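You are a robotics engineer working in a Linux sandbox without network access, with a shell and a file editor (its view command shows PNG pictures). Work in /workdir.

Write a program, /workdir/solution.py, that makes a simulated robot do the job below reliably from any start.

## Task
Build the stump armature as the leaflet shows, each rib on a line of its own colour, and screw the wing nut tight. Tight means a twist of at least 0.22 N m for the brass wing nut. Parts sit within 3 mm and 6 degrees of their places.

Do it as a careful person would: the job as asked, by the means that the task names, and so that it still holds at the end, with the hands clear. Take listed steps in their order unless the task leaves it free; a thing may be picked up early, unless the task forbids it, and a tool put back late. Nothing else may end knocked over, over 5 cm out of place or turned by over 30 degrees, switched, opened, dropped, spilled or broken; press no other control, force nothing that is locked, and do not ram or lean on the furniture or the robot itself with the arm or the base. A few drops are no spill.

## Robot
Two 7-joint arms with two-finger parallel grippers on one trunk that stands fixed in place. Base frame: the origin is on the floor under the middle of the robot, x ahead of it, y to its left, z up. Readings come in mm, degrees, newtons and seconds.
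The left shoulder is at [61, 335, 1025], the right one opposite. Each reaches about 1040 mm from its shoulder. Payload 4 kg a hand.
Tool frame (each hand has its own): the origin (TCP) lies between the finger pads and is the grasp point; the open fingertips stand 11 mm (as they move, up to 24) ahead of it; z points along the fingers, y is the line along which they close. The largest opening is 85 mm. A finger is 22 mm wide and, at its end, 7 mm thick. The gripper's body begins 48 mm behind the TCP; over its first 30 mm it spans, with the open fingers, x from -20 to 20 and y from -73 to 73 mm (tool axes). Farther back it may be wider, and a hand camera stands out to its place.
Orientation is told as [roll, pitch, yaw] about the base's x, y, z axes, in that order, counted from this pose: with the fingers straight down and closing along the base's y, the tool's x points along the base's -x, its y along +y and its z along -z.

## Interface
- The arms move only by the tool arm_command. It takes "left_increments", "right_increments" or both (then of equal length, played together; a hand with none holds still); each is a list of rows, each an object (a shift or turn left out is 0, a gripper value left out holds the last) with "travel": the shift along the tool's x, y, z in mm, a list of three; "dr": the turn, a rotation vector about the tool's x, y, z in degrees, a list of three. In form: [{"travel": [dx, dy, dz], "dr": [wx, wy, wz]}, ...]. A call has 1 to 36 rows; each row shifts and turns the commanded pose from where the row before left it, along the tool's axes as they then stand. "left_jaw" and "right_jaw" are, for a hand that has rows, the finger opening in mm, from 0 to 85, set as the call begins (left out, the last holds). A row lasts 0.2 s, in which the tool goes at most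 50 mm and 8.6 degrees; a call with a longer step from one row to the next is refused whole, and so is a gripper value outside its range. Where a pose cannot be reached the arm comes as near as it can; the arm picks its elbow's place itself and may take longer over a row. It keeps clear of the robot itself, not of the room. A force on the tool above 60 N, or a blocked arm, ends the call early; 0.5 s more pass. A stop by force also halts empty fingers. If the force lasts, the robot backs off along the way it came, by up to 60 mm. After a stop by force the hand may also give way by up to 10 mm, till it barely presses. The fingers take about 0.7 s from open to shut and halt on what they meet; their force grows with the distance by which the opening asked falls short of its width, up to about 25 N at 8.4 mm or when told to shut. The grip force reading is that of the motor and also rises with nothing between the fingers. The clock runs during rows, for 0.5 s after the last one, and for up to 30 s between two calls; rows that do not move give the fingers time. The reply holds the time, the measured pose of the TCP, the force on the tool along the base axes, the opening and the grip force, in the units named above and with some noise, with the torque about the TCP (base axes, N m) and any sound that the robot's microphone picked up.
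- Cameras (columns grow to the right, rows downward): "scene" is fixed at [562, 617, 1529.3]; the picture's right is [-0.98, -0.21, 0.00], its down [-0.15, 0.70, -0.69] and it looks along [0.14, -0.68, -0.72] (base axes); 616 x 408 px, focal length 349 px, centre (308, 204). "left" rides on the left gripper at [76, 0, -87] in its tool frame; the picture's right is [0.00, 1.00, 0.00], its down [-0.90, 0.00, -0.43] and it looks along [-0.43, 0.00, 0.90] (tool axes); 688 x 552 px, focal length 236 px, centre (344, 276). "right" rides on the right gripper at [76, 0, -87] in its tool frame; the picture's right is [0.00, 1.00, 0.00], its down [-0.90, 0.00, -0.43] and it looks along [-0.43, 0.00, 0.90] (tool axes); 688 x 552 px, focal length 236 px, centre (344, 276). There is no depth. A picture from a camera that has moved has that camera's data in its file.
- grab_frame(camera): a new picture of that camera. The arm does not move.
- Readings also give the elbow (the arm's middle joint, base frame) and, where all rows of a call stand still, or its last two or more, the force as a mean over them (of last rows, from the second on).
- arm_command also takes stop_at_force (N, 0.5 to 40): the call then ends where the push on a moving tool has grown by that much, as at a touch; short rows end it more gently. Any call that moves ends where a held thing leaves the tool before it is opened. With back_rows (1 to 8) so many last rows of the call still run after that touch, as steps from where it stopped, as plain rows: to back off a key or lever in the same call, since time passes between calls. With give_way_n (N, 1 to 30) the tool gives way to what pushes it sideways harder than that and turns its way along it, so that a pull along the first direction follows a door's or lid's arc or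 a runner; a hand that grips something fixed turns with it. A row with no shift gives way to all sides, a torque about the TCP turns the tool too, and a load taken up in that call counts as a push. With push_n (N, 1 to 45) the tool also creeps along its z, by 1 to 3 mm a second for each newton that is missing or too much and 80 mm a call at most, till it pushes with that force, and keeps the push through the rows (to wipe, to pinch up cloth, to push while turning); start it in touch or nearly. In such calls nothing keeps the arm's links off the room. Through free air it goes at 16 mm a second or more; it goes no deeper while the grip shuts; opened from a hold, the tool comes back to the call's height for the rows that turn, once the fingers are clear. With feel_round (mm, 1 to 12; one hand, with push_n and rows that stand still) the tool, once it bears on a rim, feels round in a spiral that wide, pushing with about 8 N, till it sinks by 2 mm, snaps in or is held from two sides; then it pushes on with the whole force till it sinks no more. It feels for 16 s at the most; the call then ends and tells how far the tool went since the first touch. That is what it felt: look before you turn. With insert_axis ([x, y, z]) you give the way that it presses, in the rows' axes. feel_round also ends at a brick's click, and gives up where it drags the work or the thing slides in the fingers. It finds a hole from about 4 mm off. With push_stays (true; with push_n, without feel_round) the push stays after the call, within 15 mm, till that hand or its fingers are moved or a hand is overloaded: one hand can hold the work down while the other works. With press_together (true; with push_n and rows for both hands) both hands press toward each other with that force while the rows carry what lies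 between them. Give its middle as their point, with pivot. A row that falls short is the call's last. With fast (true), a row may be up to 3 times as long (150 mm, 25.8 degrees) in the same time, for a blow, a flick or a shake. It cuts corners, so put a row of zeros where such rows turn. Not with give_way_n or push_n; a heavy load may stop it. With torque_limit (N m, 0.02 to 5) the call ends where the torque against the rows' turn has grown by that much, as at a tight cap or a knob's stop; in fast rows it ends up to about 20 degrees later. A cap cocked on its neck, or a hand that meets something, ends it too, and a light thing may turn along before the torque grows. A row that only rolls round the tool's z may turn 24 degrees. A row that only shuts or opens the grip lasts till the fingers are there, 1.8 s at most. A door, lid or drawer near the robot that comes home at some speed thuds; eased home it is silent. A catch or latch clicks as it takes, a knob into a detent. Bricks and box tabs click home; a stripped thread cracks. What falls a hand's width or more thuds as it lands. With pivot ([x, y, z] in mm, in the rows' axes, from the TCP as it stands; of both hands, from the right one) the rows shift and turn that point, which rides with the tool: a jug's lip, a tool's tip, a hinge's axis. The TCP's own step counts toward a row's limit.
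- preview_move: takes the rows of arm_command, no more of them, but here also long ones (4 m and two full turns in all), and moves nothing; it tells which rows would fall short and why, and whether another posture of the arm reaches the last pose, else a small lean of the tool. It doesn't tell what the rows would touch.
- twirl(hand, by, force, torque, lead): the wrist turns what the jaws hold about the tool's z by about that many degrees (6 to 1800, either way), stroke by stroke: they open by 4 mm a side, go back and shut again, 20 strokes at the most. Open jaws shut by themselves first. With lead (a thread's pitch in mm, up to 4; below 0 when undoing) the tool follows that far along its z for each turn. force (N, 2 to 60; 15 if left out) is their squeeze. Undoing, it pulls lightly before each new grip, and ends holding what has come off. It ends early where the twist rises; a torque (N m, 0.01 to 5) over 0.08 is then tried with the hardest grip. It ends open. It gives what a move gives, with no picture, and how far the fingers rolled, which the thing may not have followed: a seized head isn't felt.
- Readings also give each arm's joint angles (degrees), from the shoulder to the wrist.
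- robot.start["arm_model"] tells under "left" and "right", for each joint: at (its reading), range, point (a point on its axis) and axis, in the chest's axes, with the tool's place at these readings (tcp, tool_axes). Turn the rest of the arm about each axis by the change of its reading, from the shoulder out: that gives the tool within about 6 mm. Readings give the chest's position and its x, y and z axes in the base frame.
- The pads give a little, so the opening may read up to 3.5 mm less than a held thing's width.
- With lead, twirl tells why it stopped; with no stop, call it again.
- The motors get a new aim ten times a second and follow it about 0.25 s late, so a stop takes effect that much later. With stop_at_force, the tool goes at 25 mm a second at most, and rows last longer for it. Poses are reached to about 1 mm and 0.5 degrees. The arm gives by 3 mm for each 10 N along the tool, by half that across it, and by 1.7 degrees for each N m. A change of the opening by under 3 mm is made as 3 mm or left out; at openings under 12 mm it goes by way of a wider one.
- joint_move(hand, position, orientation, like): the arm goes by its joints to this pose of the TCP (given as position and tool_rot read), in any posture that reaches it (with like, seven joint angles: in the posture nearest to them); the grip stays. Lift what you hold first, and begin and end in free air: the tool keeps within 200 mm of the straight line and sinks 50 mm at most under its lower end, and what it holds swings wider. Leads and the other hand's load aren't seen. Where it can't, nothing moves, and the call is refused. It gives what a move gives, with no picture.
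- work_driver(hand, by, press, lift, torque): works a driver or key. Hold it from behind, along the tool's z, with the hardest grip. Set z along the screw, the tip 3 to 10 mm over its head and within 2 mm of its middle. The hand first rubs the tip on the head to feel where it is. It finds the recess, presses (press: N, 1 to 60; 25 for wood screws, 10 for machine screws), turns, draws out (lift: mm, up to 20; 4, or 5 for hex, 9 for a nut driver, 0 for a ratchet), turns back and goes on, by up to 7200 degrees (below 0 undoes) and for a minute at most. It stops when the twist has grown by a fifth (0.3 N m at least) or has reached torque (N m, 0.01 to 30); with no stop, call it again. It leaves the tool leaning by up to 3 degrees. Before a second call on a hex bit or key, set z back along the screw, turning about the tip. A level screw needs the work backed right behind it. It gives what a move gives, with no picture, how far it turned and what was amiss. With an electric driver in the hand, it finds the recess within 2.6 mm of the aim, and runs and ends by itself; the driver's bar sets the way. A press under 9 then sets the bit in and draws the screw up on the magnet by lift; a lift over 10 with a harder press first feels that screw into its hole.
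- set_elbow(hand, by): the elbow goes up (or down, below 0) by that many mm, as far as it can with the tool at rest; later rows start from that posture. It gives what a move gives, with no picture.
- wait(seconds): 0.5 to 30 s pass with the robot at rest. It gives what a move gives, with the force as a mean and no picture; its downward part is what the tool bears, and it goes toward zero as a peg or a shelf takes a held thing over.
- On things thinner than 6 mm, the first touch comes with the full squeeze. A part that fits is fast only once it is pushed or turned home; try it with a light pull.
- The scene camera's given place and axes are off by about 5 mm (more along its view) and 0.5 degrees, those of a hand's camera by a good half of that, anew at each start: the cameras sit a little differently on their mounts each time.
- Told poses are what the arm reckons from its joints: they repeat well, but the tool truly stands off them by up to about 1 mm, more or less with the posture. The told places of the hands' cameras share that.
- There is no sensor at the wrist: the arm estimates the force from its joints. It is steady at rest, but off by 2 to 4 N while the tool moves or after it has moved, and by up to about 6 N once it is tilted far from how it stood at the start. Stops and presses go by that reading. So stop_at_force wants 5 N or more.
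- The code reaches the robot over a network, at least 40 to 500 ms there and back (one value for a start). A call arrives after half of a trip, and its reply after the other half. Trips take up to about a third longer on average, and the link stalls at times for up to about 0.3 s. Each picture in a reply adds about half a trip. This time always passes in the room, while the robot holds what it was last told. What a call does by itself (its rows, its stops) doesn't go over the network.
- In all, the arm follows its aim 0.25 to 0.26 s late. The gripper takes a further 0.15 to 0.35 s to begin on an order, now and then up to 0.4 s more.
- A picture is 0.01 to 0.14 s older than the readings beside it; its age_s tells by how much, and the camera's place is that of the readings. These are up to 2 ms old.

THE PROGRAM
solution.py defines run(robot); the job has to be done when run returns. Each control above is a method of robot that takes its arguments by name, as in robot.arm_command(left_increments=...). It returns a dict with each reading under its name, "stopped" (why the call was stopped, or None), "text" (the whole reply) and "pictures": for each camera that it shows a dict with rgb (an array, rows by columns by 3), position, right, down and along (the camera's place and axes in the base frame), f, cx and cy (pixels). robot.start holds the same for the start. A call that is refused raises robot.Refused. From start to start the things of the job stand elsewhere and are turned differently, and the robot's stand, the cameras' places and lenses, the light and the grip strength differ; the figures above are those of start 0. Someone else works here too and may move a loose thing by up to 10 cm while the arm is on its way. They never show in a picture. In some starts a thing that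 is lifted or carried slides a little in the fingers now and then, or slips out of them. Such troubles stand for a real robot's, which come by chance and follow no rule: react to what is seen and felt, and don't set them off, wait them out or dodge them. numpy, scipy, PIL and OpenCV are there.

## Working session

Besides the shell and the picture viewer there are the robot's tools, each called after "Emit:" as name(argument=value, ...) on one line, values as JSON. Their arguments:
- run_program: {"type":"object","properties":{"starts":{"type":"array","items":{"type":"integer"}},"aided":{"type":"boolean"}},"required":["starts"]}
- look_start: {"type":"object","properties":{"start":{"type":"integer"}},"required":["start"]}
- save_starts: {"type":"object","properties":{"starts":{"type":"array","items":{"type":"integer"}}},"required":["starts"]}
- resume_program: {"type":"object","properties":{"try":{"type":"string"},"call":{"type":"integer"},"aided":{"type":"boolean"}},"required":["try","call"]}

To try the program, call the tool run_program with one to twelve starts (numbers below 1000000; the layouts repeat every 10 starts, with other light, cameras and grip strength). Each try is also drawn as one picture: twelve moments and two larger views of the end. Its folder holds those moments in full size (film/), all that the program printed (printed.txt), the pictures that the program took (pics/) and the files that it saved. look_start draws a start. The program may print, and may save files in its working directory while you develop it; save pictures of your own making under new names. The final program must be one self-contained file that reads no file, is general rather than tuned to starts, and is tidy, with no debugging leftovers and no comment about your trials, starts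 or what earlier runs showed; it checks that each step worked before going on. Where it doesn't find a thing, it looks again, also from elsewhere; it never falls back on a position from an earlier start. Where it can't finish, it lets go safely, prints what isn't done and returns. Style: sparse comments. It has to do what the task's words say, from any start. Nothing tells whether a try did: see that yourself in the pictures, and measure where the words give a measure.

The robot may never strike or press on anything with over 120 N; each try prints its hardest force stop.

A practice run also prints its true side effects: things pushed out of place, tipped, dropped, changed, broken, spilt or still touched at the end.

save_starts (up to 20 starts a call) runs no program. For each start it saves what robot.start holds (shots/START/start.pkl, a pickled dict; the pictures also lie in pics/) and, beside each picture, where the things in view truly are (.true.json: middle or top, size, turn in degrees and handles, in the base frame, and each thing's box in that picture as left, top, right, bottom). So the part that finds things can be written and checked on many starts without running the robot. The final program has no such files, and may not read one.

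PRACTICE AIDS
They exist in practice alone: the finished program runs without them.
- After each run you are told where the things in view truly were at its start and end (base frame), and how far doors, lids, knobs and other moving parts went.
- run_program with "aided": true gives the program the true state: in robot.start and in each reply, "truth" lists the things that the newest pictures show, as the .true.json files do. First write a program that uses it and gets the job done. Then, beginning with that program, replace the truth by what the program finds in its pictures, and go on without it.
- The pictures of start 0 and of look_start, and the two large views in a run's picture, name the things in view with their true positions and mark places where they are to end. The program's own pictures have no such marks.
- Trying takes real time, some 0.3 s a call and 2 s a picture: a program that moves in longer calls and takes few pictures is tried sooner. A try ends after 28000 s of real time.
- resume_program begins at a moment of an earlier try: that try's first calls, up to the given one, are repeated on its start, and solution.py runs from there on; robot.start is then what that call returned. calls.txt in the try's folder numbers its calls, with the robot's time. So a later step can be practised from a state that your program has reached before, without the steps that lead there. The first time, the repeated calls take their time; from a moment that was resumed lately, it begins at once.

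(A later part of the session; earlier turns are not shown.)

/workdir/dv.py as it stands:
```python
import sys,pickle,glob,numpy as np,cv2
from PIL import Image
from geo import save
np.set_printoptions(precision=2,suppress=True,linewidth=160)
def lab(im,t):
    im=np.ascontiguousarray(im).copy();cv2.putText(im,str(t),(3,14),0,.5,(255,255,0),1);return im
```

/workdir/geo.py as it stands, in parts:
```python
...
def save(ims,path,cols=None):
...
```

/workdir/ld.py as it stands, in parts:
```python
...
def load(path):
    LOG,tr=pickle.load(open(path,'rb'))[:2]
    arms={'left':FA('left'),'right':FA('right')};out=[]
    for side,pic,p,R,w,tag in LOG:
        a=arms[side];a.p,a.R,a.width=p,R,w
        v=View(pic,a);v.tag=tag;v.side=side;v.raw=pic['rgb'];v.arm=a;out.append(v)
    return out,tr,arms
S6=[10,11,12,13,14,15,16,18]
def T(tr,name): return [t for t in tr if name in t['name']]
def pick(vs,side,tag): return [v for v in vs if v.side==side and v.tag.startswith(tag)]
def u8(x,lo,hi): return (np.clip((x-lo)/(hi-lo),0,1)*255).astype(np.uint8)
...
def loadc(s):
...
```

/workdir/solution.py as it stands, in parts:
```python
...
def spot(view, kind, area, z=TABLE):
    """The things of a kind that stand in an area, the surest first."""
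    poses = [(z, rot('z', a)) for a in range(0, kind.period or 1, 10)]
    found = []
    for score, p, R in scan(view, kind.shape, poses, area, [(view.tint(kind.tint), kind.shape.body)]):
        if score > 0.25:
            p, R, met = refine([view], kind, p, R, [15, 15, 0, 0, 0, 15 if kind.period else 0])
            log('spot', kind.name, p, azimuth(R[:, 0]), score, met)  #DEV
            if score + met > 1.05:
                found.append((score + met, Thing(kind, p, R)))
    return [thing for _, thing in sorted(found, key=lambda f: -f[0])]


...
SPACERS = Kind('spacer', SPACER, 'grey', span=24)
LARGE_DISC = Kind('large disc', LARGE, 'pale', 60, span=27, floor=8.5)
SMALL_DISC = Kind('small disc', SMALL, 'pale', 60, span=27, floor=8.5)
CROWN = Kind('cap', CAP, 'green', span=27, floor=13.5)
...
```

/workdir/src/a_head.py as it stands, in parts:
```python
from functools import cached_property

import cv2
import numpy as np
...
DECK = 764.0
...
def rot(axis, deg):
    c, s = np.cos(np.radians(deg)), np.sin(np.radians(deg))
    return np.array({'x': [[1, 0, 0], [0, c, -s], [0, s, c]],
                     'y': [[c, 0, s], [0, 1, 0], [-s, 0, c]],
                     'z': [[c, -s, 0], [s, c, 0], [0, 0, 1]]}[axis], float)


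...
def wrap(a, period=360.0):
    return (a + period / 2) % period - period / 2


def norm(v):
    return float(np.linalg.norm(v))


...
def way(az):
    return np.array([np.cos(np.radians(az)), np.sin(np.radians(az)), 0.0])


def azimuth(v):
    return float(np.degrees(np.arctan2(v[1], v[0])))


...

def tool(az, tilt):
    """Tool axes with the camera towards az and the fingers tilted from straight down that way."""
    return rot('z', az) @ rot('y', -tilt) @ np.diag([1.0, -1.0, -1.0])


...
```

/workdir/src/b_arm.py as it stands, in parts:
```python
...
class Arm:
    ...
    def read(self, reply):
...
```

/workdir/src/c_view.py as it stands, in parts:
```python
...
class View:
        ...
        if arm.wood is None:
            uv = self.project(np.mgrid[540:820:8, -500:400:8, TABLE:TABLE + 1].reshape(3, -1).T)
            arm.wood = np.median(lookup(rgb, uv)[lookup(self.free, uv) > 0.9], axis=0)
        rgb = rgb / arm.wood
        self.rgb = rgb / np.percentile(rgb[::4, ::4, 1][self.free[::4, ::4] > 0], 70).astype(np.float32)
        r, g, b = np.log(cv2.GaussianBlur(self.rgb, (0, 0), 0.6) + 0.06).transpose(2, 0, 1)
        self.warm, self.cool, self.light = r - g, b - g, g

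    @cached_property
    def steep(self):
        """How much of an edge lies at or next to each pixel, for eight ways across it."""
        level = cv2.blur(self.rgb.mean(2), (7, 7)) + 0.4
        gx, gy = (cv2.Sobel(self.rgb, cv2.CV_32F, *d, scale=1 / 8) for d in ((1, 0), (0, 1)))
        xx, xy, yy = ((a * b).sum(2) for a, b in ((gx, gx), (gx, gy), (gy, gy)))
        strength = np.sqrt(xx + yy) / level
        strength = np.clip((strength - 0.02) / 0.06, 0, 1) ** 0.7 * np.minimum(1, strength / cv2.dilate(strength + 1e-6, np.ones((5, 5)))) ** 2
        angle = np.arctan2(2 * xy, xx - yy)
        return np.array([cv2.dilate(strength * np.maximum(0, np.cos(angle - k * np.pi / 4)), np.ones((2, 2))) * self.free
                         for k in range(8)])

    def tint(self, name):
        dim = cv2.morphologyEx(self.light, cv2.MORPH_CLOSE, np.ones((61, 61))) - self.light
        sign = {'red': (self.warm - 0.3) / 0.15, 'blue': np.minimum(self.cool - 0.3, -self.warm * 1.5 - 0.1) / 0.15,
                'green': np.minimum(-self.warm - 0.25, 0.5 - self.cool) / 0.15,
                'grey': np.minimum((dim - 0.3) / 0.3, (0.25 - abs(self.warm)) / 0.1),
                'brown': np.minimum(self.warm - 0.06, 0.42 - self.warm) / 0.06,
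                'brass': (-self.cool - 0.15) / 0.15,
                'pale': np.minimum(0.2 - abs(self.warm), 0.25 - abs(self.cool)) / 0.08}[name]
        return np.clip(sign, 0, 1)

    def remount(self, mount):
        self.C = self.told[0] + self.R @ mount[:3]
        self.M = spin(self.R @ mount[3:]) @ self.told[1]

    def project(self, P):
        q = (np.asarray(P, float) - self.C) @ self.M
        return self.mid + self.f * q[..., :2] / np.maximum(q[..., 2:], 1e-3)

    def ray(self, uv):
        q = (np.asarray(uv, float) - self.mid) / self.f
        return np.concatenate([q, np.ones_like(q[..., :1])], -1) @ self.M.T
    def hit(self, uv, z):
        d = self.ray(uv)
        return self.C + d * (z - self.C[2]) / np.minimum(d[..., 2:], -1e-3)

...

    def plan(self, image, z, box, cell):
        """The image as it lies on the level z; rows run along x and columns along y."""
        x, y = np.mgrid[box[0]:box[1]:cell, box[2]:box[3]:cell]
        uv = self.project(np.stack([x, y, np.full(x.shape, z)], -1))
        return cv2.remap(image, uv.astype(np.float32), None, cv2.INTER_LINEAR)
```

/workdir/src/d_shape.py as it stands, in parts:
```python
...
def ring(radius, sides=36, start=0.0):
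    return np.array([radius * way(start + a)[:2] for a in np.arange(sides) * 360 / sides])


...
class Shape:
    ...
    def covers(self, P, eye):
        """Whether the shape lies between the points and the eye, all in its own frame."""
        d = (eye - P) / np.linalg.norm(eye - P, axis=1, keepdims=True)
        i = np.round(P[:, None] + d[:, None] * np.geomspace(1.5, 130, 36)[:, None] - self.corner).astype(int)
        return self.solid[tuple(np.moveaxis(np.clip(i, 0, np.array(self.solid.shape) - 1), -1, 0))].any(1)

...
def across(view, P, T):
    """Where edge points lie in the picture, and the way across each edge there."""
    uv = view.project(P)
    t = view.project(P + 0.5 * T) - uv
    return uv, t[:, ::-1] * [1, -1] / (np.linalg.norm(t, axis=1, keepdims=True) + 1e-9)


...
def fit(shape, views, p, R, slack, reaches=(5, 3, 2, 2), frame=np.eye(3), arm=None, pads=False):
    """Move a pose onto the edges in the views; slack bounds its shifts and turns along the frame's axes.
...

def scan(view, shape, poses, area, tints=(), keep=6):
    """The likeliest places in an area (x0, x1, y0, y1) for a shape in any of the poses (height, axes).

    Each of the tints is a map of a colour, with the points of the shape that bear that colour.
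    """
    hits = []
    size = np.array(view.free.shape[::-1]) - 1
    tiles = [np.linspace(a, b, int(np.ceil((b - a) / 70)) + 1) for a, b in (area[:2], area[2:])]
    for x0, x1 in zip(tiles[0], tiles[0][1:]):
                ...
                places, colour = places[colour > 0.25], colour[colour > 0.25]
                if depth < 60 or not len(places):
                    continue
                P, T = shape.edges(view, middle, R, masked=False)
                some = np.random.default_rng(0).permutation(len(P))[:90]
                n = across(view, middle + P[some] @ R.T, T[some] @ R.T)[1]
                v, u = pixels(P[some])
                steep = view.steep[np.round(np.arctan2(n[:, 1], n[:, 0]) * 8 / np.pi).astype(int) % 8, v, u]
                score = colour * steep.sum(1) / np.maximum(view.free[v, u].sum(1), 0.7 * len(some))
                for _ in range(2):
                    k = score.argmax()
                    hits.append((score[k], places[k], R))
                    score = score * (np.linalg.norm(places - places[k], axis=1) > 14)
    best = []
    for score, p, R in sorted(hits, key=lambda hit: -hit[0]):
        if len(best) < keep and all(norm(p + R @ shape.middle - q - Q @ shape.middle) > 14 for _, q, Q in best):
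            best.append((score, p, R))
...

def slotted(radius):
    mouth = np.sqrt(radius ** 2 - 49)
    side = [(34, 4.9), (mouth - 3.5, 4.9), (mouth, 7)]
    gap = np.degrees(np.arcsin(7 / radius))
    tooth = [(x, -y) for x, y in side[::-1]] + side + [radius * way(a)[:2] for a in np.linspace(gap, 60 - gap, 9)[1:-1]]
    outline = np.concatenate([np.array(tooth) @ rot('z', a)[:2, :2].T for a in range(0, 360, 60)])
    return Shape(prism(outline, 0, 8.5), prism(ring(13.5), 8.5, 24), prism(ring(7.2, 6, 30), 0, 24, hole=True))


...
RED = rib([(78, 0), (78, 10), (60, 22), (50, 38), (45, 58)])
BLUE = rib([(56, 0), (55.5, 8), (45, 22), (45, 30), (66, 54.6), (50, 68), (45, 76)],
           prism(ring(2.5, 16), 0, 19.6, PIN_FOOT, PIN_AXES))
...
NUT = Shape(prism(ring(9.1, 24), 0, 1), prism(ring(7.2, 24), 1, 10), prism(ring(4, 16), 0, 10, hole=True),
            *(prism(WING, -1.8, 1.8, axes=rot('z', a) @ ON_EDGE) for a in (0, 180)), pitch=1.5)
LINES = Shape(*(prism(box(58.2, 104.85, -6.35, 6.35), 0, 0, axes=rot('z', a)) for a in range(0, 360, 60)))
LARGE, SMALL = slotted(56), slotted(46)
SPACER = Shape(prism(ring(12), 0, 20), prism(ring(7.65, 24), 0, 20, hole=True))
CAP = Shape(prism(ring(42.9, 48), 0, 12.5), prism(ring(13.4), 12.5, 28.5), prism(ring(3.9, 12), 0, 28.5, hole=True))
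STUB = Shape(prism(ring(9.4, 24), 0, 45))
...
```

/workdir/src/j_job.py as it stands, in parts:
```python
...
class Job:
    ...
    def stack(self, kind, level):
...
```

View /workdir/v/a.png

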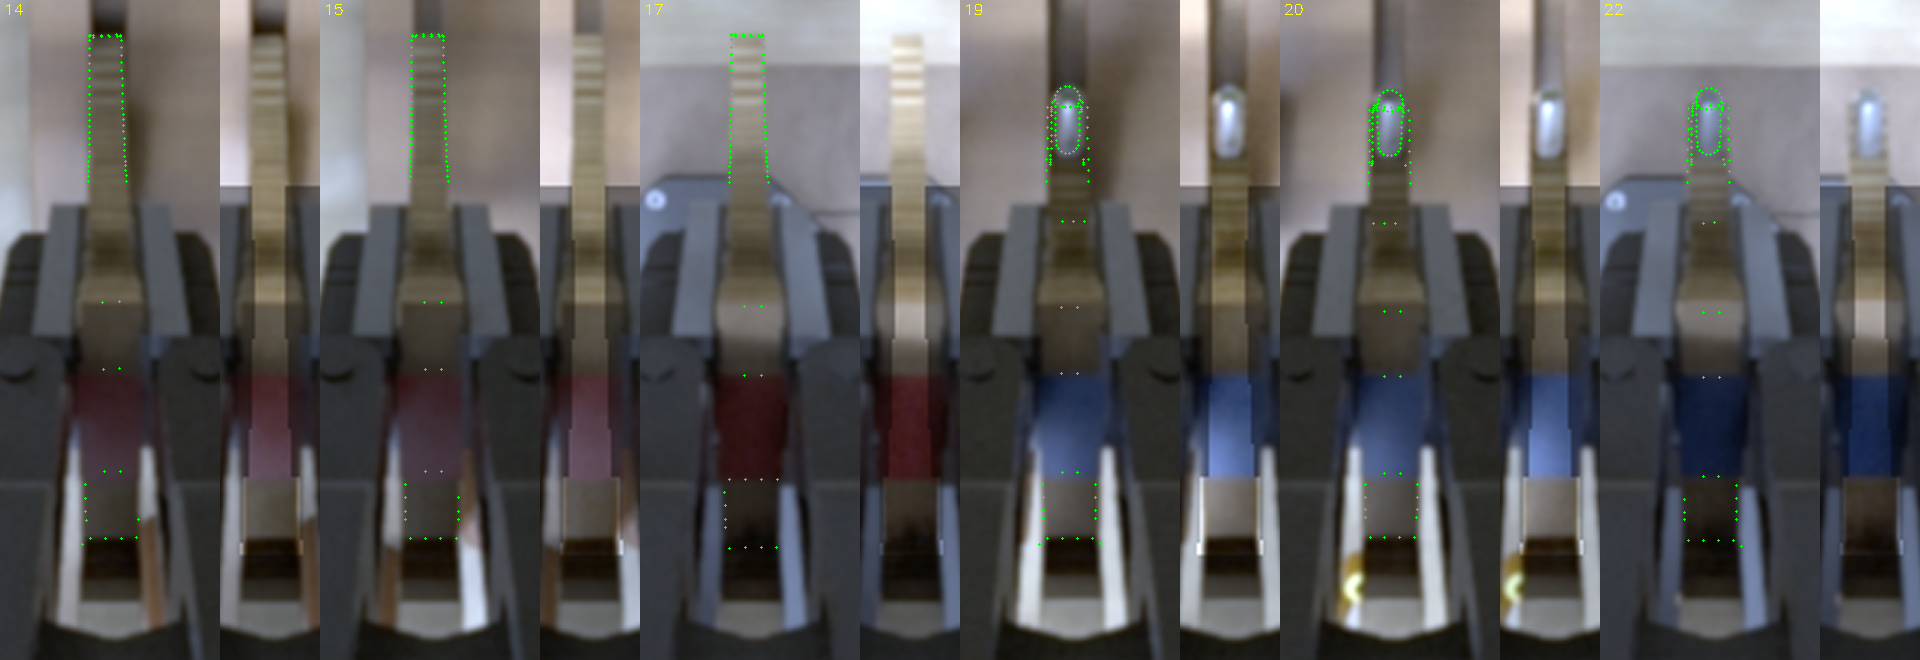

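```bash
cd /workdir; cat > t14.py <<'E'
from ld import *
import json
for s in range(10):
    f=glob.glob('shots/%d/pics/*scene.true.json'%s)
    if not f: continue
    t=json.load(open(f[0]));t=t if isinstance(t,list) else t.get('things',t)
    b=T(t,'base')[0];c=np.array(b['centre'])
    print(s,c[:2],b['yaw'],'d %.0f facing %.0f'%(norm(c[:2]-[60,-331]),azimuth(c[:2]-[60,-331])),[r['centre'][:2] for r in T(t,'red')][:1],[r['centre'][:2] for r in T(t,'blue')][-1:],T(t,'red')[0]['yaw'],[r['centre'][:2] for r in T(t,'stub')])
vs,tr,arms=loadc(10)
for v in vs: print(v.side,v.tag,v.p,azimuth(v.R[:,0]),np.degrees(np.arccos(-v.R[2,2])))
E
python3 t14.py; nproc
```

```text
0 [ 673. -114.] -81.0 d 650 facing 19 [[754.0, -302.0]] [[748.0, -532.0]] -1.0 [[601.0, -273.0], [608.0, -363.0], [608.0, -412.0]]
1 [ 655. -108.] -84.0 d 635 facing 21 [[769.0, -291.0]] [[749.0, -520.0]] -4.0 [[582.0, -258.0], [632.0, -302.0], [662.0, -403.0]]
2 [ 683. -105.] -93.0 d 663 facing 20 [[741.0, -272.0]] [[732.0, -502.0]] -1.0 [[634.0, -250.0], [560.0, -315.0], [563.0, -430.0]]
3 [ 636. -103.] -98.0 d 619 facing 22 [[744.0, -325.0]] [[745.0, -555.0]] 1.0 [[632.0, -268.0], [582.0, -334.0], [647.0, -394.0]]
4 [ 693. -113.] -86.0 d 669 facing 19 [[769.0, -278.0]] [[739.0, -506.0]] -7.0 [[572.0, -281.0], [520.0, -260.0], [654.0, -394.0]]
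5 [ 647. -116.] -90.0 d 625 facing 20 [[734.0, -302.0]] [[726.0, -532.0]] -1.0 [[556.0, -296.0], [635.0, -316.0], [535.0, -385.0]]
6 [ 636. -107.] -81.0 d 618 facing 21 [[780.0, -313.0]] [[734.0, -538.0]] -11.0 [[566.0, -259.0], [542.0, -318.0], [606.0, -322.0]]
7 [661. -98.] -90.0 d 645 facing 21 [[748.0, -303.0]] [[728.0, -532.0]] -4.0 [[520.0, -269.0], [692.0, -238.0], [565.0, -383.0]]
8 [ 692. -126.] -89.0 d 664 facing 18 [[734.0, -304.0]] [[743.0, -534.0]] 3.0 [[622.0, -285.0], [632.0, -352.0], [546.0, -289.0]]
9 [646. -99.] -85.0 d 630 facing 22 [[760.0, -298.0]] [[760.0, -528.0]] 1.0 [[540.0, -263.0], [639.0, -318.0], [631.0, -427.0]]
left survey [ 620.5  219.9 1000.5] -0.10000000000000081 9.900500001657845
left base0 [584.1 -49.9 979.9] -35.90000000000002 24.799999999999965
left base1 [ 603.3 -124.3  980.7] 9.599999999999996 45.10313053168879
left base2 [662.  -44.5 980.7] -81.30000000000001 39.901669876406494
left base3 [653.4 -99.2 964.7] -35.699999999999996 54.900981300462824
left large slotted disc [568.7 121.2 829.9] -22.800000000000008 55.00097766434772
left small slotted disc [562.3 267.9 829.6] -7.3000000000000105 55.2
left small slotted disc [737.8 103.6 829.3] -18.400000000000006 54.9
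left spacer tube [662.3 219.  830.4] -10.600000000000009 54.80006155967863
left spacer tube [674.6 268.8 830.2] -5.899999999999997 55.20054586288929
left spacer tube [621.4 356.  830. ] 2.6999999999999917 55.20218341490687
right survey [ 559.8 -339.4  999.6] 0.30000000000001376 10.000494900455399
right base0 [ 569.9 -150.6  980.2] 19.199999999999978 24.799999999999997
right base1 [ 682.4 -172.9  974.7] 99.5 10.304320860550066
right base2 [643.8 -62.5 974.8] -60.300000000000004 9.999999999999975
right base3 [ 616.1 -134.3  965.7] 20.000000000000007 49.901175748025985
right survey2 [ 528.7 -338.8  899.9] -0.1999999999999946 10.112240360309615
right rack [ 700.6 -400.5  939.9] -7.019502906962281e-15 14.705321276014605
right branch stub [ 556.1 -278.7  849.6] 5.899999999999999 50.10029186343569
right branch stub [ 563.8 -360.2  850.9] -3.800000000000025 50.00007322519875
2
```

```bash
cd /workdir; cat > t15.py <<'E'
from ld import *
import time
rows=[]
for s in S6:
    vs,tr,arms=loadc(s)
    v=pick(vs,'right','survey')[0]
    box_=(500,860,-620,-180)
    nut=np.clip((-v.cool-.25-np.maximum(v.warm-.05,0))/.1,0,1)
    sl=np.s_[130:360,200:520]
    rows+=[u8(np.clip(v.rgb,0,9)**.7,0,1.35)[sl],np.dstack([u8(v.tint('red'),0,1),u8(nut,0,1),u8(v.tint('blue'),0,1)])[sl]//2+u8(v.tint('brown'),0,1)[sl][...,None]//2]
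rows=[cv2.resize(r,None,fx=1.5,fy=1.5) for r in rows]
save(rows,'v/a.png',4)
E
python3 t15.py
```

```text
(no output)
```

View /workdir/v/a.png

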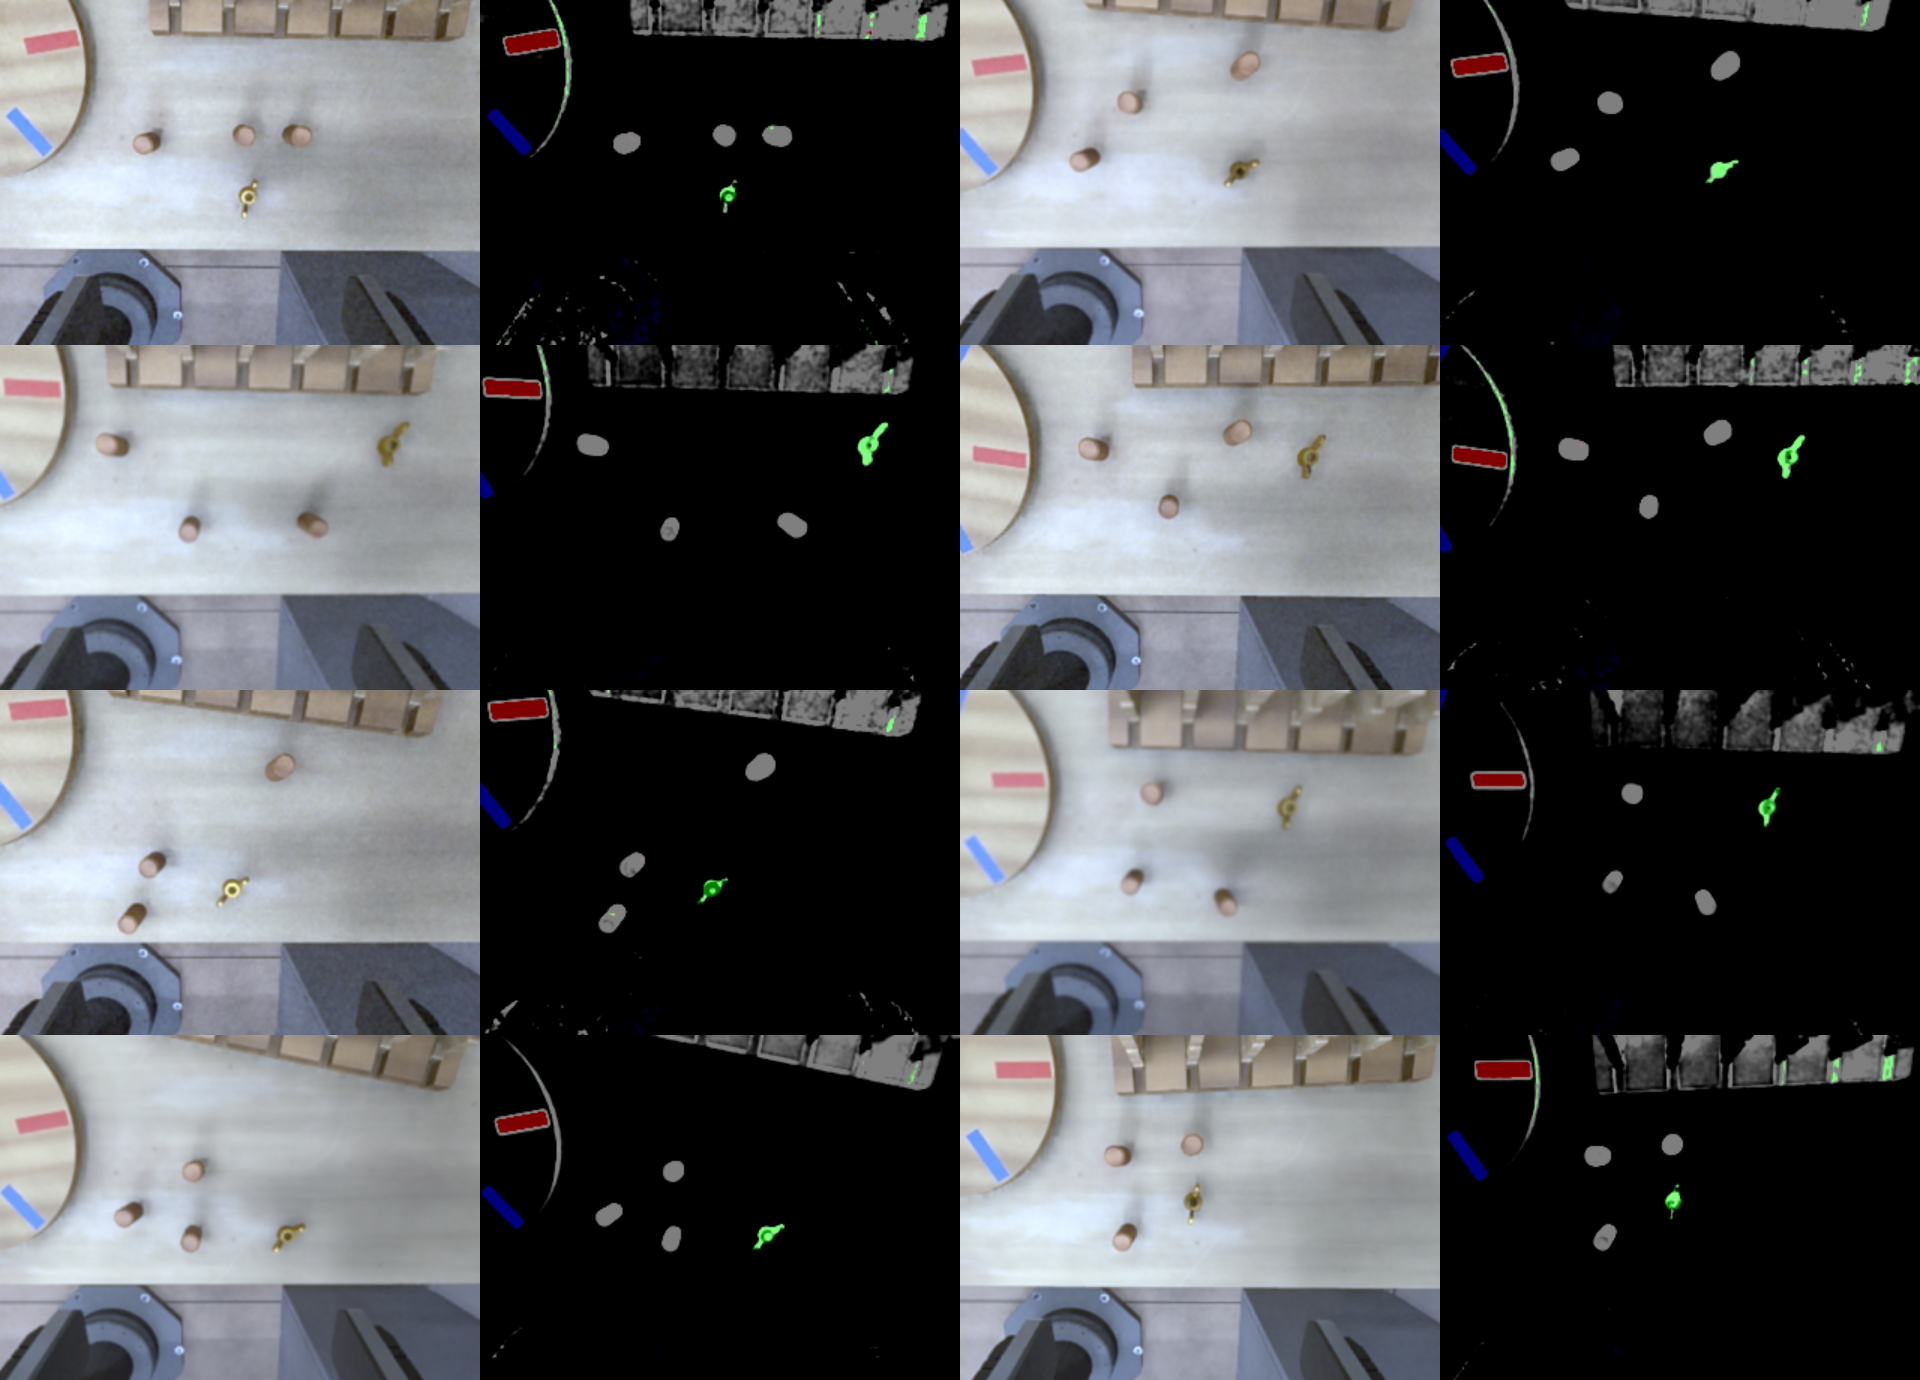

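```bash
cd /workdir; python3 - <<'E'
def sub(f,a,b):
    s=open(f).read(); assert a in s,(f,a); open(f,'w').write(s.replace(a,b))
s=open('src/c_view.py').read()
i=s.index("    def tint(self, name):");j=s.index("    def remount")
s=s[:i]+'''    @cached_property
    def tints(self):
        warm, cool = self.warm, self.cool
        dim = cv2.morphologyEx(self.light, cv2.MORPH_CLOSE, np.ones((61, 61))) - self.light
        brass = (-cool - 0.25 - np.maximum(warm - 0.05, 0)) / 0.1
        signs = {'red': (warm - 0.3) / 0.15,
                 'blue': np.minimum(cool - 0.3, -warm * 1.5 - 0.1) / 0.15,
                 'green': np.minimum(-warm - 0.25, 0.5 - cool) / 0.15,
                 'grey': np.minimum((dim - 0.3) / 0.3, (0.25 - abs(warm)) / 0.1),
                 'brown': np.minimum(np.minimum(warm - 0.06, 0.5 - warm) / 0.06, 1.5 - brass),
                 'brass': brass,
                 'pale': np.minimum(0.2 - abs(warm), 0.25 - abs(cool)) / 0.08}
        return {name: np.clip(sign, 0, 1) for name, sign in signs.items()}

    def past(self, things):
        """The same view with what lies behind these things blanked out."""
        view = copy(self)
        view.free = self.free.copy()
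        for thing in things:
            uv = np.clip(self.project(thing.cloud), -2000, 2000)
            cv2.fillConvexPoly(view.free, cv2.convexHull(np.round(uv).astype(np.int32)), 0)
        view.free = cv2.erode(view.free, np.ones((3, 3)))
        return view

'''+s[j:]
s=s.replace("np.ones((2, 2))) * self.free\n","np.ones((2, 2)))\n")
i=s.index("    def plan(");s=s[:i].rstrip()+"\n\n\n"
open('src/c_view.py','w').write(s)
sub('src/a_head.py',"from functools","from copy import copy\nfrom functools")
sub('src/d_shape.py',"score = colour * steep.sum(1) /","score = colour * (steep * view.free[v, u]).sum(1) /")
E
cat > src/e_find.py <<'E'
# ---------------------------------------------------------------- finding things

class Kind:
    """A sort of part.

    marks: the points that bear its tint; halo: points beside it that must not; period: the turn after which
    it looks the same; span: its width in the grip; floor: the height on it that the fingers stay above.
    """

    def __init__(self, name, shape, tint, span, period=None, floor=0.0, marks=None, halo=None):
        self.name, self.shape, self.tint, self.span, self.period, self.floor = name, shape, tint, span, period, floor
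        self.marks, self.halo = shape.body if marks is None else marks, halo


class Thing:
    def __init__(self, kind, p, R):
        self.kind, self.p, self.R = kind, p, R

    @property
    def yaw(self):
        return azimuth(self.R[:, 0])

    @property
    def middle(self):
        return self.p + self.R @ self.kind.shape.middle

    @property
    def cloud(self):
        return self.p + np.concatenate([self.kind.shape.points[::3], self.kind.shape.body]) @ self.R.T

    def on(self, carrier):
        """This thing, given in the frame of something that carries it, in the robot's frame."""
        return Thing(self.kind, carrier.p + carrier.R @ self.p, carrier.R @ self.R)

    def within(self, carrier):
        return Thing(self.kind, carrier.R.T @ (self.p - carrier.p), carrier.R.T @ self.R)


class Group:
    """Things that make one body, to be fitted like a shape."""

    def __init__(self, things):
        self.things = things

    def edges(self, view, p, R):
        eye, points, tangents = (view.C - p) @ R, [], []
        for thing in self.things:
            P, T = thing.kind.shape.edges(view, p + R @ thing.p, R @ thing.R)
            points.append(thing.p + P @ thing.R.T)
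            tangents.append(T @ thing.R.T)
        P, T = np.concatenate(points), np.concatenate(tangents)
        for thing in self.things:
            shown = ~thing.kind.shape.covers((P - thing.p) @ thing.R, (eye - thing.p) @ thing.R)
            P, T = P[shown], T[shown]
        return P, T


def grid(xs, ys, zs):
    return np.stack(np.meshgrid(xs, ys, zs), -1).reshape(-1, 3).astype(float)


def around(p, reach):
    return p[0] - reach, p[0] + reach, p[1] - reach, p[1] + reach


def refine(view, kind, p, R, slack, frame=np.eye(3), reaches=(4, 3, 2, 2)):
    """The best fit near a pose, begun from several turns of the thing about its own axis."""
    turns = {60: range(-30, 30, 10), 180: (-20, -10, 0, 10, 20), 360: (-4, 0, 4)}.get(kind.period, [0])
    axis = kind.shape.middle * [1, 1, 0]
    fits = [fit(kind.shape, [view], p + R @ (axis - rot('z', a) @ axis), R @ rot('z', a), slack, reaches, frame)
            for a in turns]
    return max(fits, key=lambda f: f[2])


def spot(view, kind, area, z):
    """The things of a kind that stand in an area, the surest first."""
    poses = [(z, rot('z', a)) for a in range(0, kind.period or 1, 10)]
    tints = [(view.tints[kind.tint], kind.marks)]
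    if kind.halo is not None:
        tints.append((1 - view.tints[kind.tint], kind.halo))
    found = []
    for score, p, R in scan(view, kind.shape, poses, area, tints):
        if score > 0.15:
            p, R, met = refine(view, kind, p, R, [15, 15, 0, 0, 0, 15 if kind.period else 0])
            log('spot', kind.name, p, azimuth(R[:, 0]), score, met)  #DEV
            if score + met > 1.05:
                found.append((score + met, Thing(kind, p, R)))
    return [thing for _, thing in sorted(found, key=lambda f: -f[0])]


def spot_base(view):
    marks = [np.array([r * way(a) for a in range(first, 360, 120) for r in (66, 76, 86, 96)]) for first in (0, 60)]
    tints = [(view.tints[name], P) for name, P in zip(('red', 'blue'), marks)]
    for _, p, R in scan(view, LINES, [(DECK, rot('z', a)) for a in range(0, 120, 5)], (560, 840, -280, 70), tints, 1):
        p, R, met = fit(LINES, [view], p, R, [30, 30, 8, 0, 0, 30], (6, 4, 3, 2))
        if met > 0.6:
            return p, R


BAND = grid(range(25, 36, 2), [0], range(113, 122, 3))
SPACERS = Kind('spacer', SPACER, 'grey', 24)
LARGE_DISC = Kind('large disc', LARGE, 'pale', 25, 60, floor=8.5)
SMALL_DISC = Kind('small disc', SMALL, 'pale', 25, 60, floor=8.5)
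CROWN = Kind('cap', CAP, 'green', 27, floor=14)
RED_RIB = Kind('red rib', RED, 'red', 9, 360, marks=BAND)
BLUE_RIB = Kind('blue rib', BLUE, 'blue', 9, 360, marks=BAND)
WING_NUT = Kind('wing nut', NUT, 'brass', 17.5, 180)
STUBS = Kind('stub', STUB, 'brown', 18.5, halo=np.pad(ring(19, 12), ((0, 0), (0, 1))))


E
cat > t16.py <<'E'
from ld import *
import time
def log(*a):
    global OUT
    OUT.append(a)
for s in S6:
    vs,tr,arms=loadc(s)
    for tag in ('survey','rack'):
      v=pick(vs,'right',tag)[0]
      for kind,z,nm,u in ((RED_RIB,746,'red',39),(BLUE_RIB,746,'blue',36),(STUBS,740,'stub',0),(WING_NUT,740,'nut',0)):
        OUT=[];t=time.time()
        F=spot(v,kind,(505,900,-620,-200),z)
        tt=T(tr,nm);line=''
        for _,_,p,yaw,sc,met in OUT:
            c=p+u*way(yaw)
            e=min([(norm(c[:2]-x['centre'][:2]),wrap(yaw-x['yaw']) if u else 0) for x in tt],default=(0,yaw))
            line+=' [%s%.1f %.0f|%.2f %.2f]'%('' if e[0]<6 else 'X',e[0],e[1],sc,met)
        print(s,tag[:4],nm,'%.1fs'%(time.time()-t),line)
E
python3 t16.py
```

```text
10 surv red 2.0s 
10 surv blue 2.1s 
10 surv stub 0.1s 
10 surv nut 0.7s 
10 rack red 2.3s 
10 rack blue 2.5s 
10 rack stub 0.1s 
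10 rack nut 1.0s 
11 surv red 2.2s 
11 surv blue 2.0s 
11 surv stub 0.1s 
11 surv nut 0.7s 
11 rack red 2.2s 
11 rack blue 2.2s 
11 rack stub 0.1s 
11 rack nut 0.7s 
12 surv red 2.1s 
12 surv blue 2.1s 
12 surv stub 0.1s 
12 surv nut 0.8s 
12 rack red 2.2s 
12 rack blue 2.3s 
12 rack stub 0.1s 
12 rack nut 0.9s 
13 surv red 1.9s 
13 surv blue 2.1s 
13 surv stub 0.1s 
13 surv nut 0.7s 
13 rack red 2.2s 
13 rack blue 2.5s 
13 rack stub 0.1s 
13 rack nut 1.0s 
14 surv red 2.4s 
14 surv blue 2.2s 
14 surv stub 0.1s 
14 surv nut 0.7s 
14 rack red 2.3s 
14 rack blue 2.5s 
14 rack stub 0.1s 
14 rack nut 0.9s 
15 surv red 2.1s 
15 surv blue 1.9s 
15 surv stub 0.1s 
15 surv nut 0.8s 
15 rack red 2.5s 
15 rack blue 2.6s 
15 rack stub 0.1s 
15 rack nut 0.8s 
16 surv red 2.2s 
16 surv blue 2.3s 
16 surv stub 0.1s 
16 surv nut 0.7s 
16 rack red 2.5s 
16 rack blue 2.6s 
16 rack stub 0.1s 
16 rack nut 0.8s 
18 surv red 2.0s 
18 surv blue 2.4s 
18 surv stub 0.1s 
18 surv nut 0.8s 
18 rack red 2.2s 
18 rack blue 2.5s 
18 rack stub 0.1s 
18 rack nut 1.0s 
```

```bash
cd /workdir; python3 - <<'E'
s=open('src/d_shape.py').read()
i=s.index("def scan(");j=s.index("def slotted")
s=s[:i]+'''def scan(view, shape, poses, area, tints, keep=6):
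    """The likeliest places in an area (x0, x1, y0, y1) for a shape in any of the poses (height, axes).

    Each of the tints is a map of a colour, with the points of the shape that bear that colour.
    """
    size = np.array(view.free.shape[::-1]) - 1
    tints = [(tint * view.free, P[::len(P) // 24 + 1]) for tint, P in tints]

    def pixels(places, P):
        uv = view.project(places[:, None] + P)
        return tuple(np.clip(np.round(uv), 0, size).astype(int).transpose(2, 0, 1)[::-1])

    hits = []
    xs, ys = (np.linspace(a, b, int(np.ceil((b - a) / 70)) + 1) for a, b in (area[:2], area[2:]))
    for (x0, x1), (y0, y1), (z, R) in product(zip(xs, xs[1:]), zip(ys, ys[1:]), poses):
        middle = np.array([(x0 + x1) / 2, (y0 + y1) / 2, z])
        depth = (middle + R @ shape.middle - view.C) @ view.M[:, 2]
        v, u = pixels(grid((x0, x1), (y0, y1), [z]), tints[0][1] @ R.T)
        if depth < 60 or tints[0][0][v.min():v.max(), u.min():u.max()].sum() < 10:
            continue
        cell = 2.0 * max(depth, 100) / view.f
        places = grid(np.arange(x0, x1, cell), np.arange(y0, y1, cell), [z])
        colour = np.ones(len(places))
        for tint, P in tints:
            where = pixels(places, P @ R.T)
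            colour *= tint[where].sum(1) / np.maximum(view.free[where].sum(1), 0.5 * len(P))
        places, colour = places[colour > 0.25], colour[colour > 0.25]
        if not len(places):
            continue
        P, T = shape.edges(view, places.mean(0), R, masked=False)
        some = np.random.default_rng(0).permutation(len(P))[:90]
        n = across(view, places.mean(0) + P[some] @ R.T, T[some] @ R.T)[1]
        where = pixels(places, P[some] @ R.T)
        steep = view.steep[(np.round(np.arctan2(n[:, 1], n[:, 0]) * 8 / np.pi).astype(int) % 8, *where)]
        score = colour * (steep * view.free[where]).sum(1) / np.maximum(view.free[where].sum(1), 0.7 * len(some))
        for _ in range(2):
            k = score.argmax()
            hits.append((score[k], places[k], R))
            score = score * (np.linalg.norm(places - places[k], axis=1) > 14)
    best = []
    for score, p, R in sorted(hits, key=lambda hit: -hit[0]):
        if len(best) < keep and all(norm(p + R @ shape.middle - q - Q @ shape.middle) > 14 for _, q, Q in best):
            best.append((score, p, R))
    return best


'''+s[j:]
open('src/d_shape.py','w').write(s)
s=open('src/e_find.py').read()
g='''def grid(xs, ys, zs):
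    return np.stack(np.meshgrid(xs, ys, zs), -1).reshape(-1, 3).astype(float)


'''
open('src/e_find.py','w').write(s.replace(g,''))
s=open('src/a_head.py').read().replace("def tool(",g+"def tool(").replace("import cached_property\n","import cached_property\nfrom itertools import product\n")
open('src/a_head.py','w').write(s)
E
sed -i 's/^for s in S6:/import ld;ld.log=log\nfor s in S6:/' t16.py; python3 t16.py
```

```text
10 surv red 0.9s  [0.4 0|0.45 0.89] [3.3 0|0.45 0.83] [X17.9 180|0.43 0.73] [0.4 -0|0.41 0.89] [X18.1 -174|0.41 0.65] [X18.3 -180|0.39 0.71]
10 surv blue 1.0s  [0.3 0|0.44 0.83] [3.8 -49|0.42 0.56] [4.8 -59|0.38 0.62] [X32.7 140|0.37 0.57] [X25.0 -58|0.35 0.71] [X37.2 136|0.34 0.55]
10 surv stub 0.1s  [2.5 0|0.57 0.80] [0.4 0|0.56 0.93] [0.5 0|0.54 0.97] [X189.6 0|0.18 0.54] [X145.8 0|0.17 0.83] [X120.6 0|0.17 0.52]
10 surv nut 0.4s  [0.0 162|0.20 0.92]
10 rack red 1.0s  [0.9 0|0.55 0.92] [0.1 1|0.50 0.94] [0.7 -0|0.50 0.90] [X17.3 180|0.41 0.75] [X18.0 -178|0.38 0.83] [X16.3 -90|0.37 0.71]
10 rack blue 1.0s  [X8.0 -90|0.50 0.73] [X20.1 -90|0.45 0.72] [0.7 0|0.44 0.75] [X18.8 90|0.43 0.72] [0.7 1|0.42 0.88] [X11.4 -179|0.38 0.76]
10 rack stub 0.1s  [1.6 0|0.52 0.99] [1.6 0|0.44 0.97] [X151.3 0|0.27 0.68] [X117.4 0|0.23 0.74] [X123.5 0|0.20 0.59] [X200.3 0|0.19 0.60]
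10 rack nut 0.5s  [0.0 163|0.22 0.87]
11 surv red 0.8s  [X33.1 -156|0.48 0.48] [4.6 -1|0.46 0.73] [X16.6 -166|0.46 0.59] [X6.3 14|0.42 0.62] [X17.2 -177|0.40 0.60] [2.5 -5|0.39 0.66]
11 surv blue 0.9s  [3.3 -42|0.39 0.58] [5.9 154|0.37 0.53] [X29.6 -42|0.35 0.53] [X40.8 138|0.33 0.55] [0.9 -0|0.33 0.80] [X39.7 131|0.31 0.50]
11 surv stub 0.1s  [0.6 0|0.58 1.00] [0.7 0|0.58 0.90] [0.8 0|0.49 0.93] [X104.7 0|0.16 0.47] [X76.1 0|0.16 0.51] [X121.5 0|0.16 0.37]
11 surv nut 0.3s  [0.0 125|0.29 0.76]
11 rack red 1.0s  [0.5 -1|0.48 0.80] [1.2 -1|0.44 0.85] [0.9 0|0.37 0.84] [X17.5 180|0.37 0.74] [X17.7 -178|0.36 0.48] [X17.4 82|0.36 0.49]
11 rack blue 1.0s  [0.5 0|0.51 0.80] [0.2 1|0.43 0.84] [0.9 1|0.42 0.82] [X13.5 -95|0.37 0.33] [X23.6 85|0.33 0.31] [X13.6 -96|0.32 0.40]
11 rack stub 0.1s  [0.8 0|0.62 0.98] [0.6 0|0.61 0.90] [X152.2 0|0.24 0.51] [X116.2 0|0.23 0.50] [X110.5 0|0.20 0.84] [X166.7 0|0.19 0.42]
11 rack nut 0.3s  [0.0 129|0.44 0.81]
12 surv red 0.7s  [1.3 -0|0.53 0.80] [3.7 1|0.50 0.75] [1.1 -1|0.45 0.82] [X37.1 -149|0.42 0.51] [X18.1 170|0.40 0.57] [X17.6 -180|0.37 0.54]
12 surv blue 0.9s  [X22.9 -47|0.43 0.63] [1.4 -0|0.41 0.82] [1.5 -0|0.39 0.77] [1.9 -0|0.36 0.69] [X27.8 120|0.35 0.53] [X18.6 -60|0.26 0.55]
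12 surv stub 0.1s  [0.8 0|0.63 0.96] [1.6 0|0.50 0.93] [1.8 0|0.49 0.90] [X106.1 0|0.23 0.55] [X116.2 0|0.20 0.60] [X132.2 0|0.17 0.65]
12 surv nut 0.3s  [0.0 161|0.38 0.72]
12 rack red 1.0s  [1.2 -1|0.50 0.79] [X17.7 180|0.47 0.76] [1.3 -1|0.46 0.76] [1.2 -1|0.41 0.84] [X17.6 -178|0.36 0.59] [X21.7 -69|0.33 0.59]
12 rack blue 1.1s  [1.9 0|0.50 0.75] [1.6 -0|0.49 0.72] [X11.9 179|0.47 0.75] [1.3 0|0.45 0.81] [X17.1 71|0.40 0.47] [X12.2 -180|0.36 0.61]
12 rack stub 0.1s  [1.3 0|0.51 0.97] [2.8 0|0.48 0.94] [X192.3 0|0.26 0.64] [X74.3 0|0.25 0.45] [X170.3 0|0.23 0.81] [X199.5 0|0.23 0.60]
12 rack nut 0.6s  [0.0 163|0.43 0.77]
13 surv red 0.7s  [0.4 -0|0.52 0.83] [4.9 -1|0.43 0.80] [0.6 -0|0.41 0.82] [X17.6 180|0.39 0.68] [X17.8 177|0.37 0.62] [X17.6 155|0.33 0.46]
13 surv blue 0.9s  [0.6 -0|0.41 0.74] [0.5 0|0.41 0.86] [X38.3 -44|0.40 0.58] [0.7 0|0.39 0.78] [X21.9 -45|0.36 0.63] [X28.5 120|0.34 0.57]
13 surv stub 0.1s  [1.3 0|0.66 0.93] [0.4 0|0.62 0.97] [0.4 0|0.53 0.99] [X73.4 0|0.21 0.65] [X79.9 0|0.19 0.51] [X107.4 0|0.19 0.51]
13 surv nut 0.4s  [0.0 163|0.43 0.88]
13 rack red 1.2s  [0.4 0|0.47 0.90] [0.8 -1|0.46 0.85] [X18.1 179|0.43 0.84] [0.4 -0|0.43 0.93] [X17.4 177|0.41 0.67] [X16.4 110|0.35 0.66]
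13 rack blue 1.2s  [0.7 0|0.48 0.84] [X20.0 90|0.45 0.53] [0.9 -0|0.41 0.74] [0.4 1|0.40 0.84] [X14.0 -99|0.34 0.40] [X22.1 68|0.29 0.50]
13 rack stub 0.1s  [1.8 0|0.68 0.97] [0.5 0|0.46 0.97] [X94.6 0|0.21 0.67] [X14.0 0|0.20 0.53] [X69.5 0|0.18 0.72] [X116.8 0|0.18 0.65]
13 rack nut 0.7s  [0.0 162|0.38 0.85]
14 surv red 0.8s  [X12.1 -154|0.48 0.60] [4.3 -1|0.47 0.66] [2.4 0|0.45 0.77] [X17.8 180|0.42 0.73] [1.3 -1|0.40 0.77] [X21.8 180|0.37 0.63]
14 surv blue 1.0s  [3.0 -0|0.42 0.85] [X12.8 141|0.41 0.50] [3.5 -0|0.38 0.81] [3.8 -39|0.34 0.56] [X37.9 -44|0.34 0.48] [X34.6 -51|0.32 0.55]
14 surv stub 0.1s  [2.3 0|0.56 0.90] [2.6 0|0.55 0.92] [2.5 0|0.54 0.97] [X134.2 0|0.18 0.63] [X173.0 0|0.17 0.68] [X185.5 0|0.17 0.57]
14 surv nut 0.3s  [0.0 130|0.29 0.87]
14 rack red 1.0s  [1.4 -1|0.52 0.83] [0.8 -0|0.39 0.73] [1.0 -0|0.39 0.85] [X19.5 177|0.36 0.60] [X19.1 -179|0.36 0.77] [X16.1 98|0.33 0.62]
14 rack blue 1.2s  [1.7 0|0.47 0.79] [1.8 1|0.43 0.79] [1.1 1|0.40 0.84] [X20.2 -90|0.31 0.71] [X15.1 -105|0.31 0.44] [X22.6 90|0.30 0.60]
14 rack stub 0.1s  [1.4 0|0.55 0.97] [2.5 0|0.32 1.00] [X171.4 0|0.23 0.55] [X114.8 0|0.23 0.58] [X78.3 0|0.22 0.77] [X116.5 0|0.21 0.66]
14 rack nut 0.3s  [0.0 132|0.29 0.86]
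15 surv red 0.8s  [2.0 -1|0.43 0.86] [1.7 0|0.42 0.74] [X15.2 178|0.41 0.49] [1.6 -1|0.37 0.76] [X16.8 178|0.37 0.56] [X16.9 179|0.36 0.69]
15 surv blue 0.9s  [1.6 0|0.45 0.75] [X26.6 -60|0.38 0.54] [1.9 -0|0.35 0.66] [X8.4 -59|0.34 0.56] [X27.9 139|0.33 0.45] [X9.0 128|0.26 0.51]
15 surv stub 0.1s  [3.0 0|0.68 0.79] [2.4 0|0.46 0.96] [0.4 0|0.45 0.92] [X93.6 0|0.22 0.57] [X97.5 0|0.16 0.44] [X128.6 0|0.15 0.61]
15 surv nut 0.2s  [0.0 166|0.37 0.77]
15 rack red 1.0s  [2.5 -1|0.49 0.81] [2.0 -0|0.45 0.78] [2.1 -1|0.42 0.80] [X17.2 179|0.38 0.64] [X17.0 103|0.36 0.58] [X18.7 -22|0.35 0.42]
15 rack blue 1.1s  [1.4 -0|0.50 0.70] [1.5 -0|0.47 0.73] [1.7 -0|0.46 0.79] [X15.4 -111|0.39 0.44] [X14.9 -109|0.35 0.49] [X21.8 64|0.31 0.46]
15 rack stub 0.1s  [1.5 0|0.53 0.81] [1.1 0|0.53 0.90] [2.0 0|0.43 0.92] [X107.6 0|0.29 0.52] [X112.1 0|0.26 0.66] [X125.9 0|0.25 0.42]
15 rack nut 0.4s  [0.0 168|0.28 0.73]
16 surv red 0.8s  [X14.4 -179|0.52 0.67] [1.3 0|0.48 0.87] [3.5 1|0.46 0.69] [X13.9 176|0.37 0.62] [X14.2 -174|0.34 0.60] [X37.2 -167|0.33 0.47]
16 surv blue 1.0s  [1.2 0|0.45 0.79] [1.7 0|0.42 0.79] [1.8 0|0.39 0.76] [X34.9 139|0.36 0.43] [X31.8 130|0.31 0.39] [X42.6 140|0.30 0.48]
16 surv stub 0.1s  [1.6 0|0.59 0.97] [1.1 0|0.55 0.94] [0.9 0|0.51 0.92] [X212.0 0|0.18 0.37] [X220.7 0|0.18 0.55] [X165.0 0|0.17 0.57]
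16 surv nut 0.2s  [0.0 139|0.32 0.78]
16 rack red 1.2s  [1.1 -0|0.53 0.93] [0.6 -0|0.49 0.89] [X17.7 -179|0.41 0.57] [X17.1 -180|0.38 0.66] [X22.5 -91|0.32 0.34] [0.6 1|0.31 0.83]
16 rack blue 1.1s  [1.1 1|0.48 0.70] [0.6 1|0.42 0.78] [1.3 1|0.42 0.85] [X19.0 -90|0.29 0.52] [X22.9 -90|0.26 0.39] [X13.9 154|0.21 0.27]
16 rack stub 0.1s  [1.7 0|0.60 0.93] [2.3 0|0.55 0.97] [X14.3 0|0.28 0.66] [X16.5 0|0.23 0.48] [X150.6 0|0.22 0.47] [X143.0 0|0.21 0.77]
16 rack nut 0.2s  [0.0 134|0.38 0.74]
18 surv red 0.8s  [1.7 -3|0.44 0.80] [4.3 -2|0.43 0.71] [0.8 -1|0.42 0.90] [X32.2 148|0.35 0.42] [X16.0 -32|0.35 0.50] [X18.1 -176|0.34 0.54]
18 surv blue 0.9s  [X32.2 132|0.46 0.54] [1.1 0|0.40 0.83] [1.0 0|0.36 0.72] [0.7 0|0.36 0.76] [X24.5 -59|0.35 0.62] [X26.9 119|0.24 0.54]
18 surv stub 0.1s  [0.7 0|0.58 1.00] [1.6 0|0.56 0.90] [1.4 0|0.56 0.96] [X97.1 0|0.22 0.70] [X111.5 0|0.18 0.50] [X87.8 0|0.18 0.45]
18 surv nut 0.3s  [0.0 170|0.27 0.81]
18 rack red 1.2s  [0.7 -1|0.54 0.87] [0.4 -1|0.53 0.88] [X17.9 180|0.39 0.73] [0.7 -1|0.37 0.85] [X21.9 -31|0.33 0.47] [X18.2 180|0.31 0.63]
18 rack blue 1.3s  [0.3 -0|0.47 0.78] [0.5 -0|0.46 0.74] [0.9 0|0.39 0.81] [X22.8 73|0.32 0.43] [X18.9 83|0.28 0.38] [X275.8 99|0.26 0.29]
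18 rack stub 0.1s  [2.9 0|0.62 0.98] [1.4 0|0.56 0.97] [X130.1 0|0.28 0.79] [X12.2 0|0.25 0.60] [X79.3 0|0.24 0.55] [X71.1 0|0.22 0.64]
18 rack nut 0.6s  [0.0 170|0.21 0.89] [0.0 157|0.17 0.46]
```

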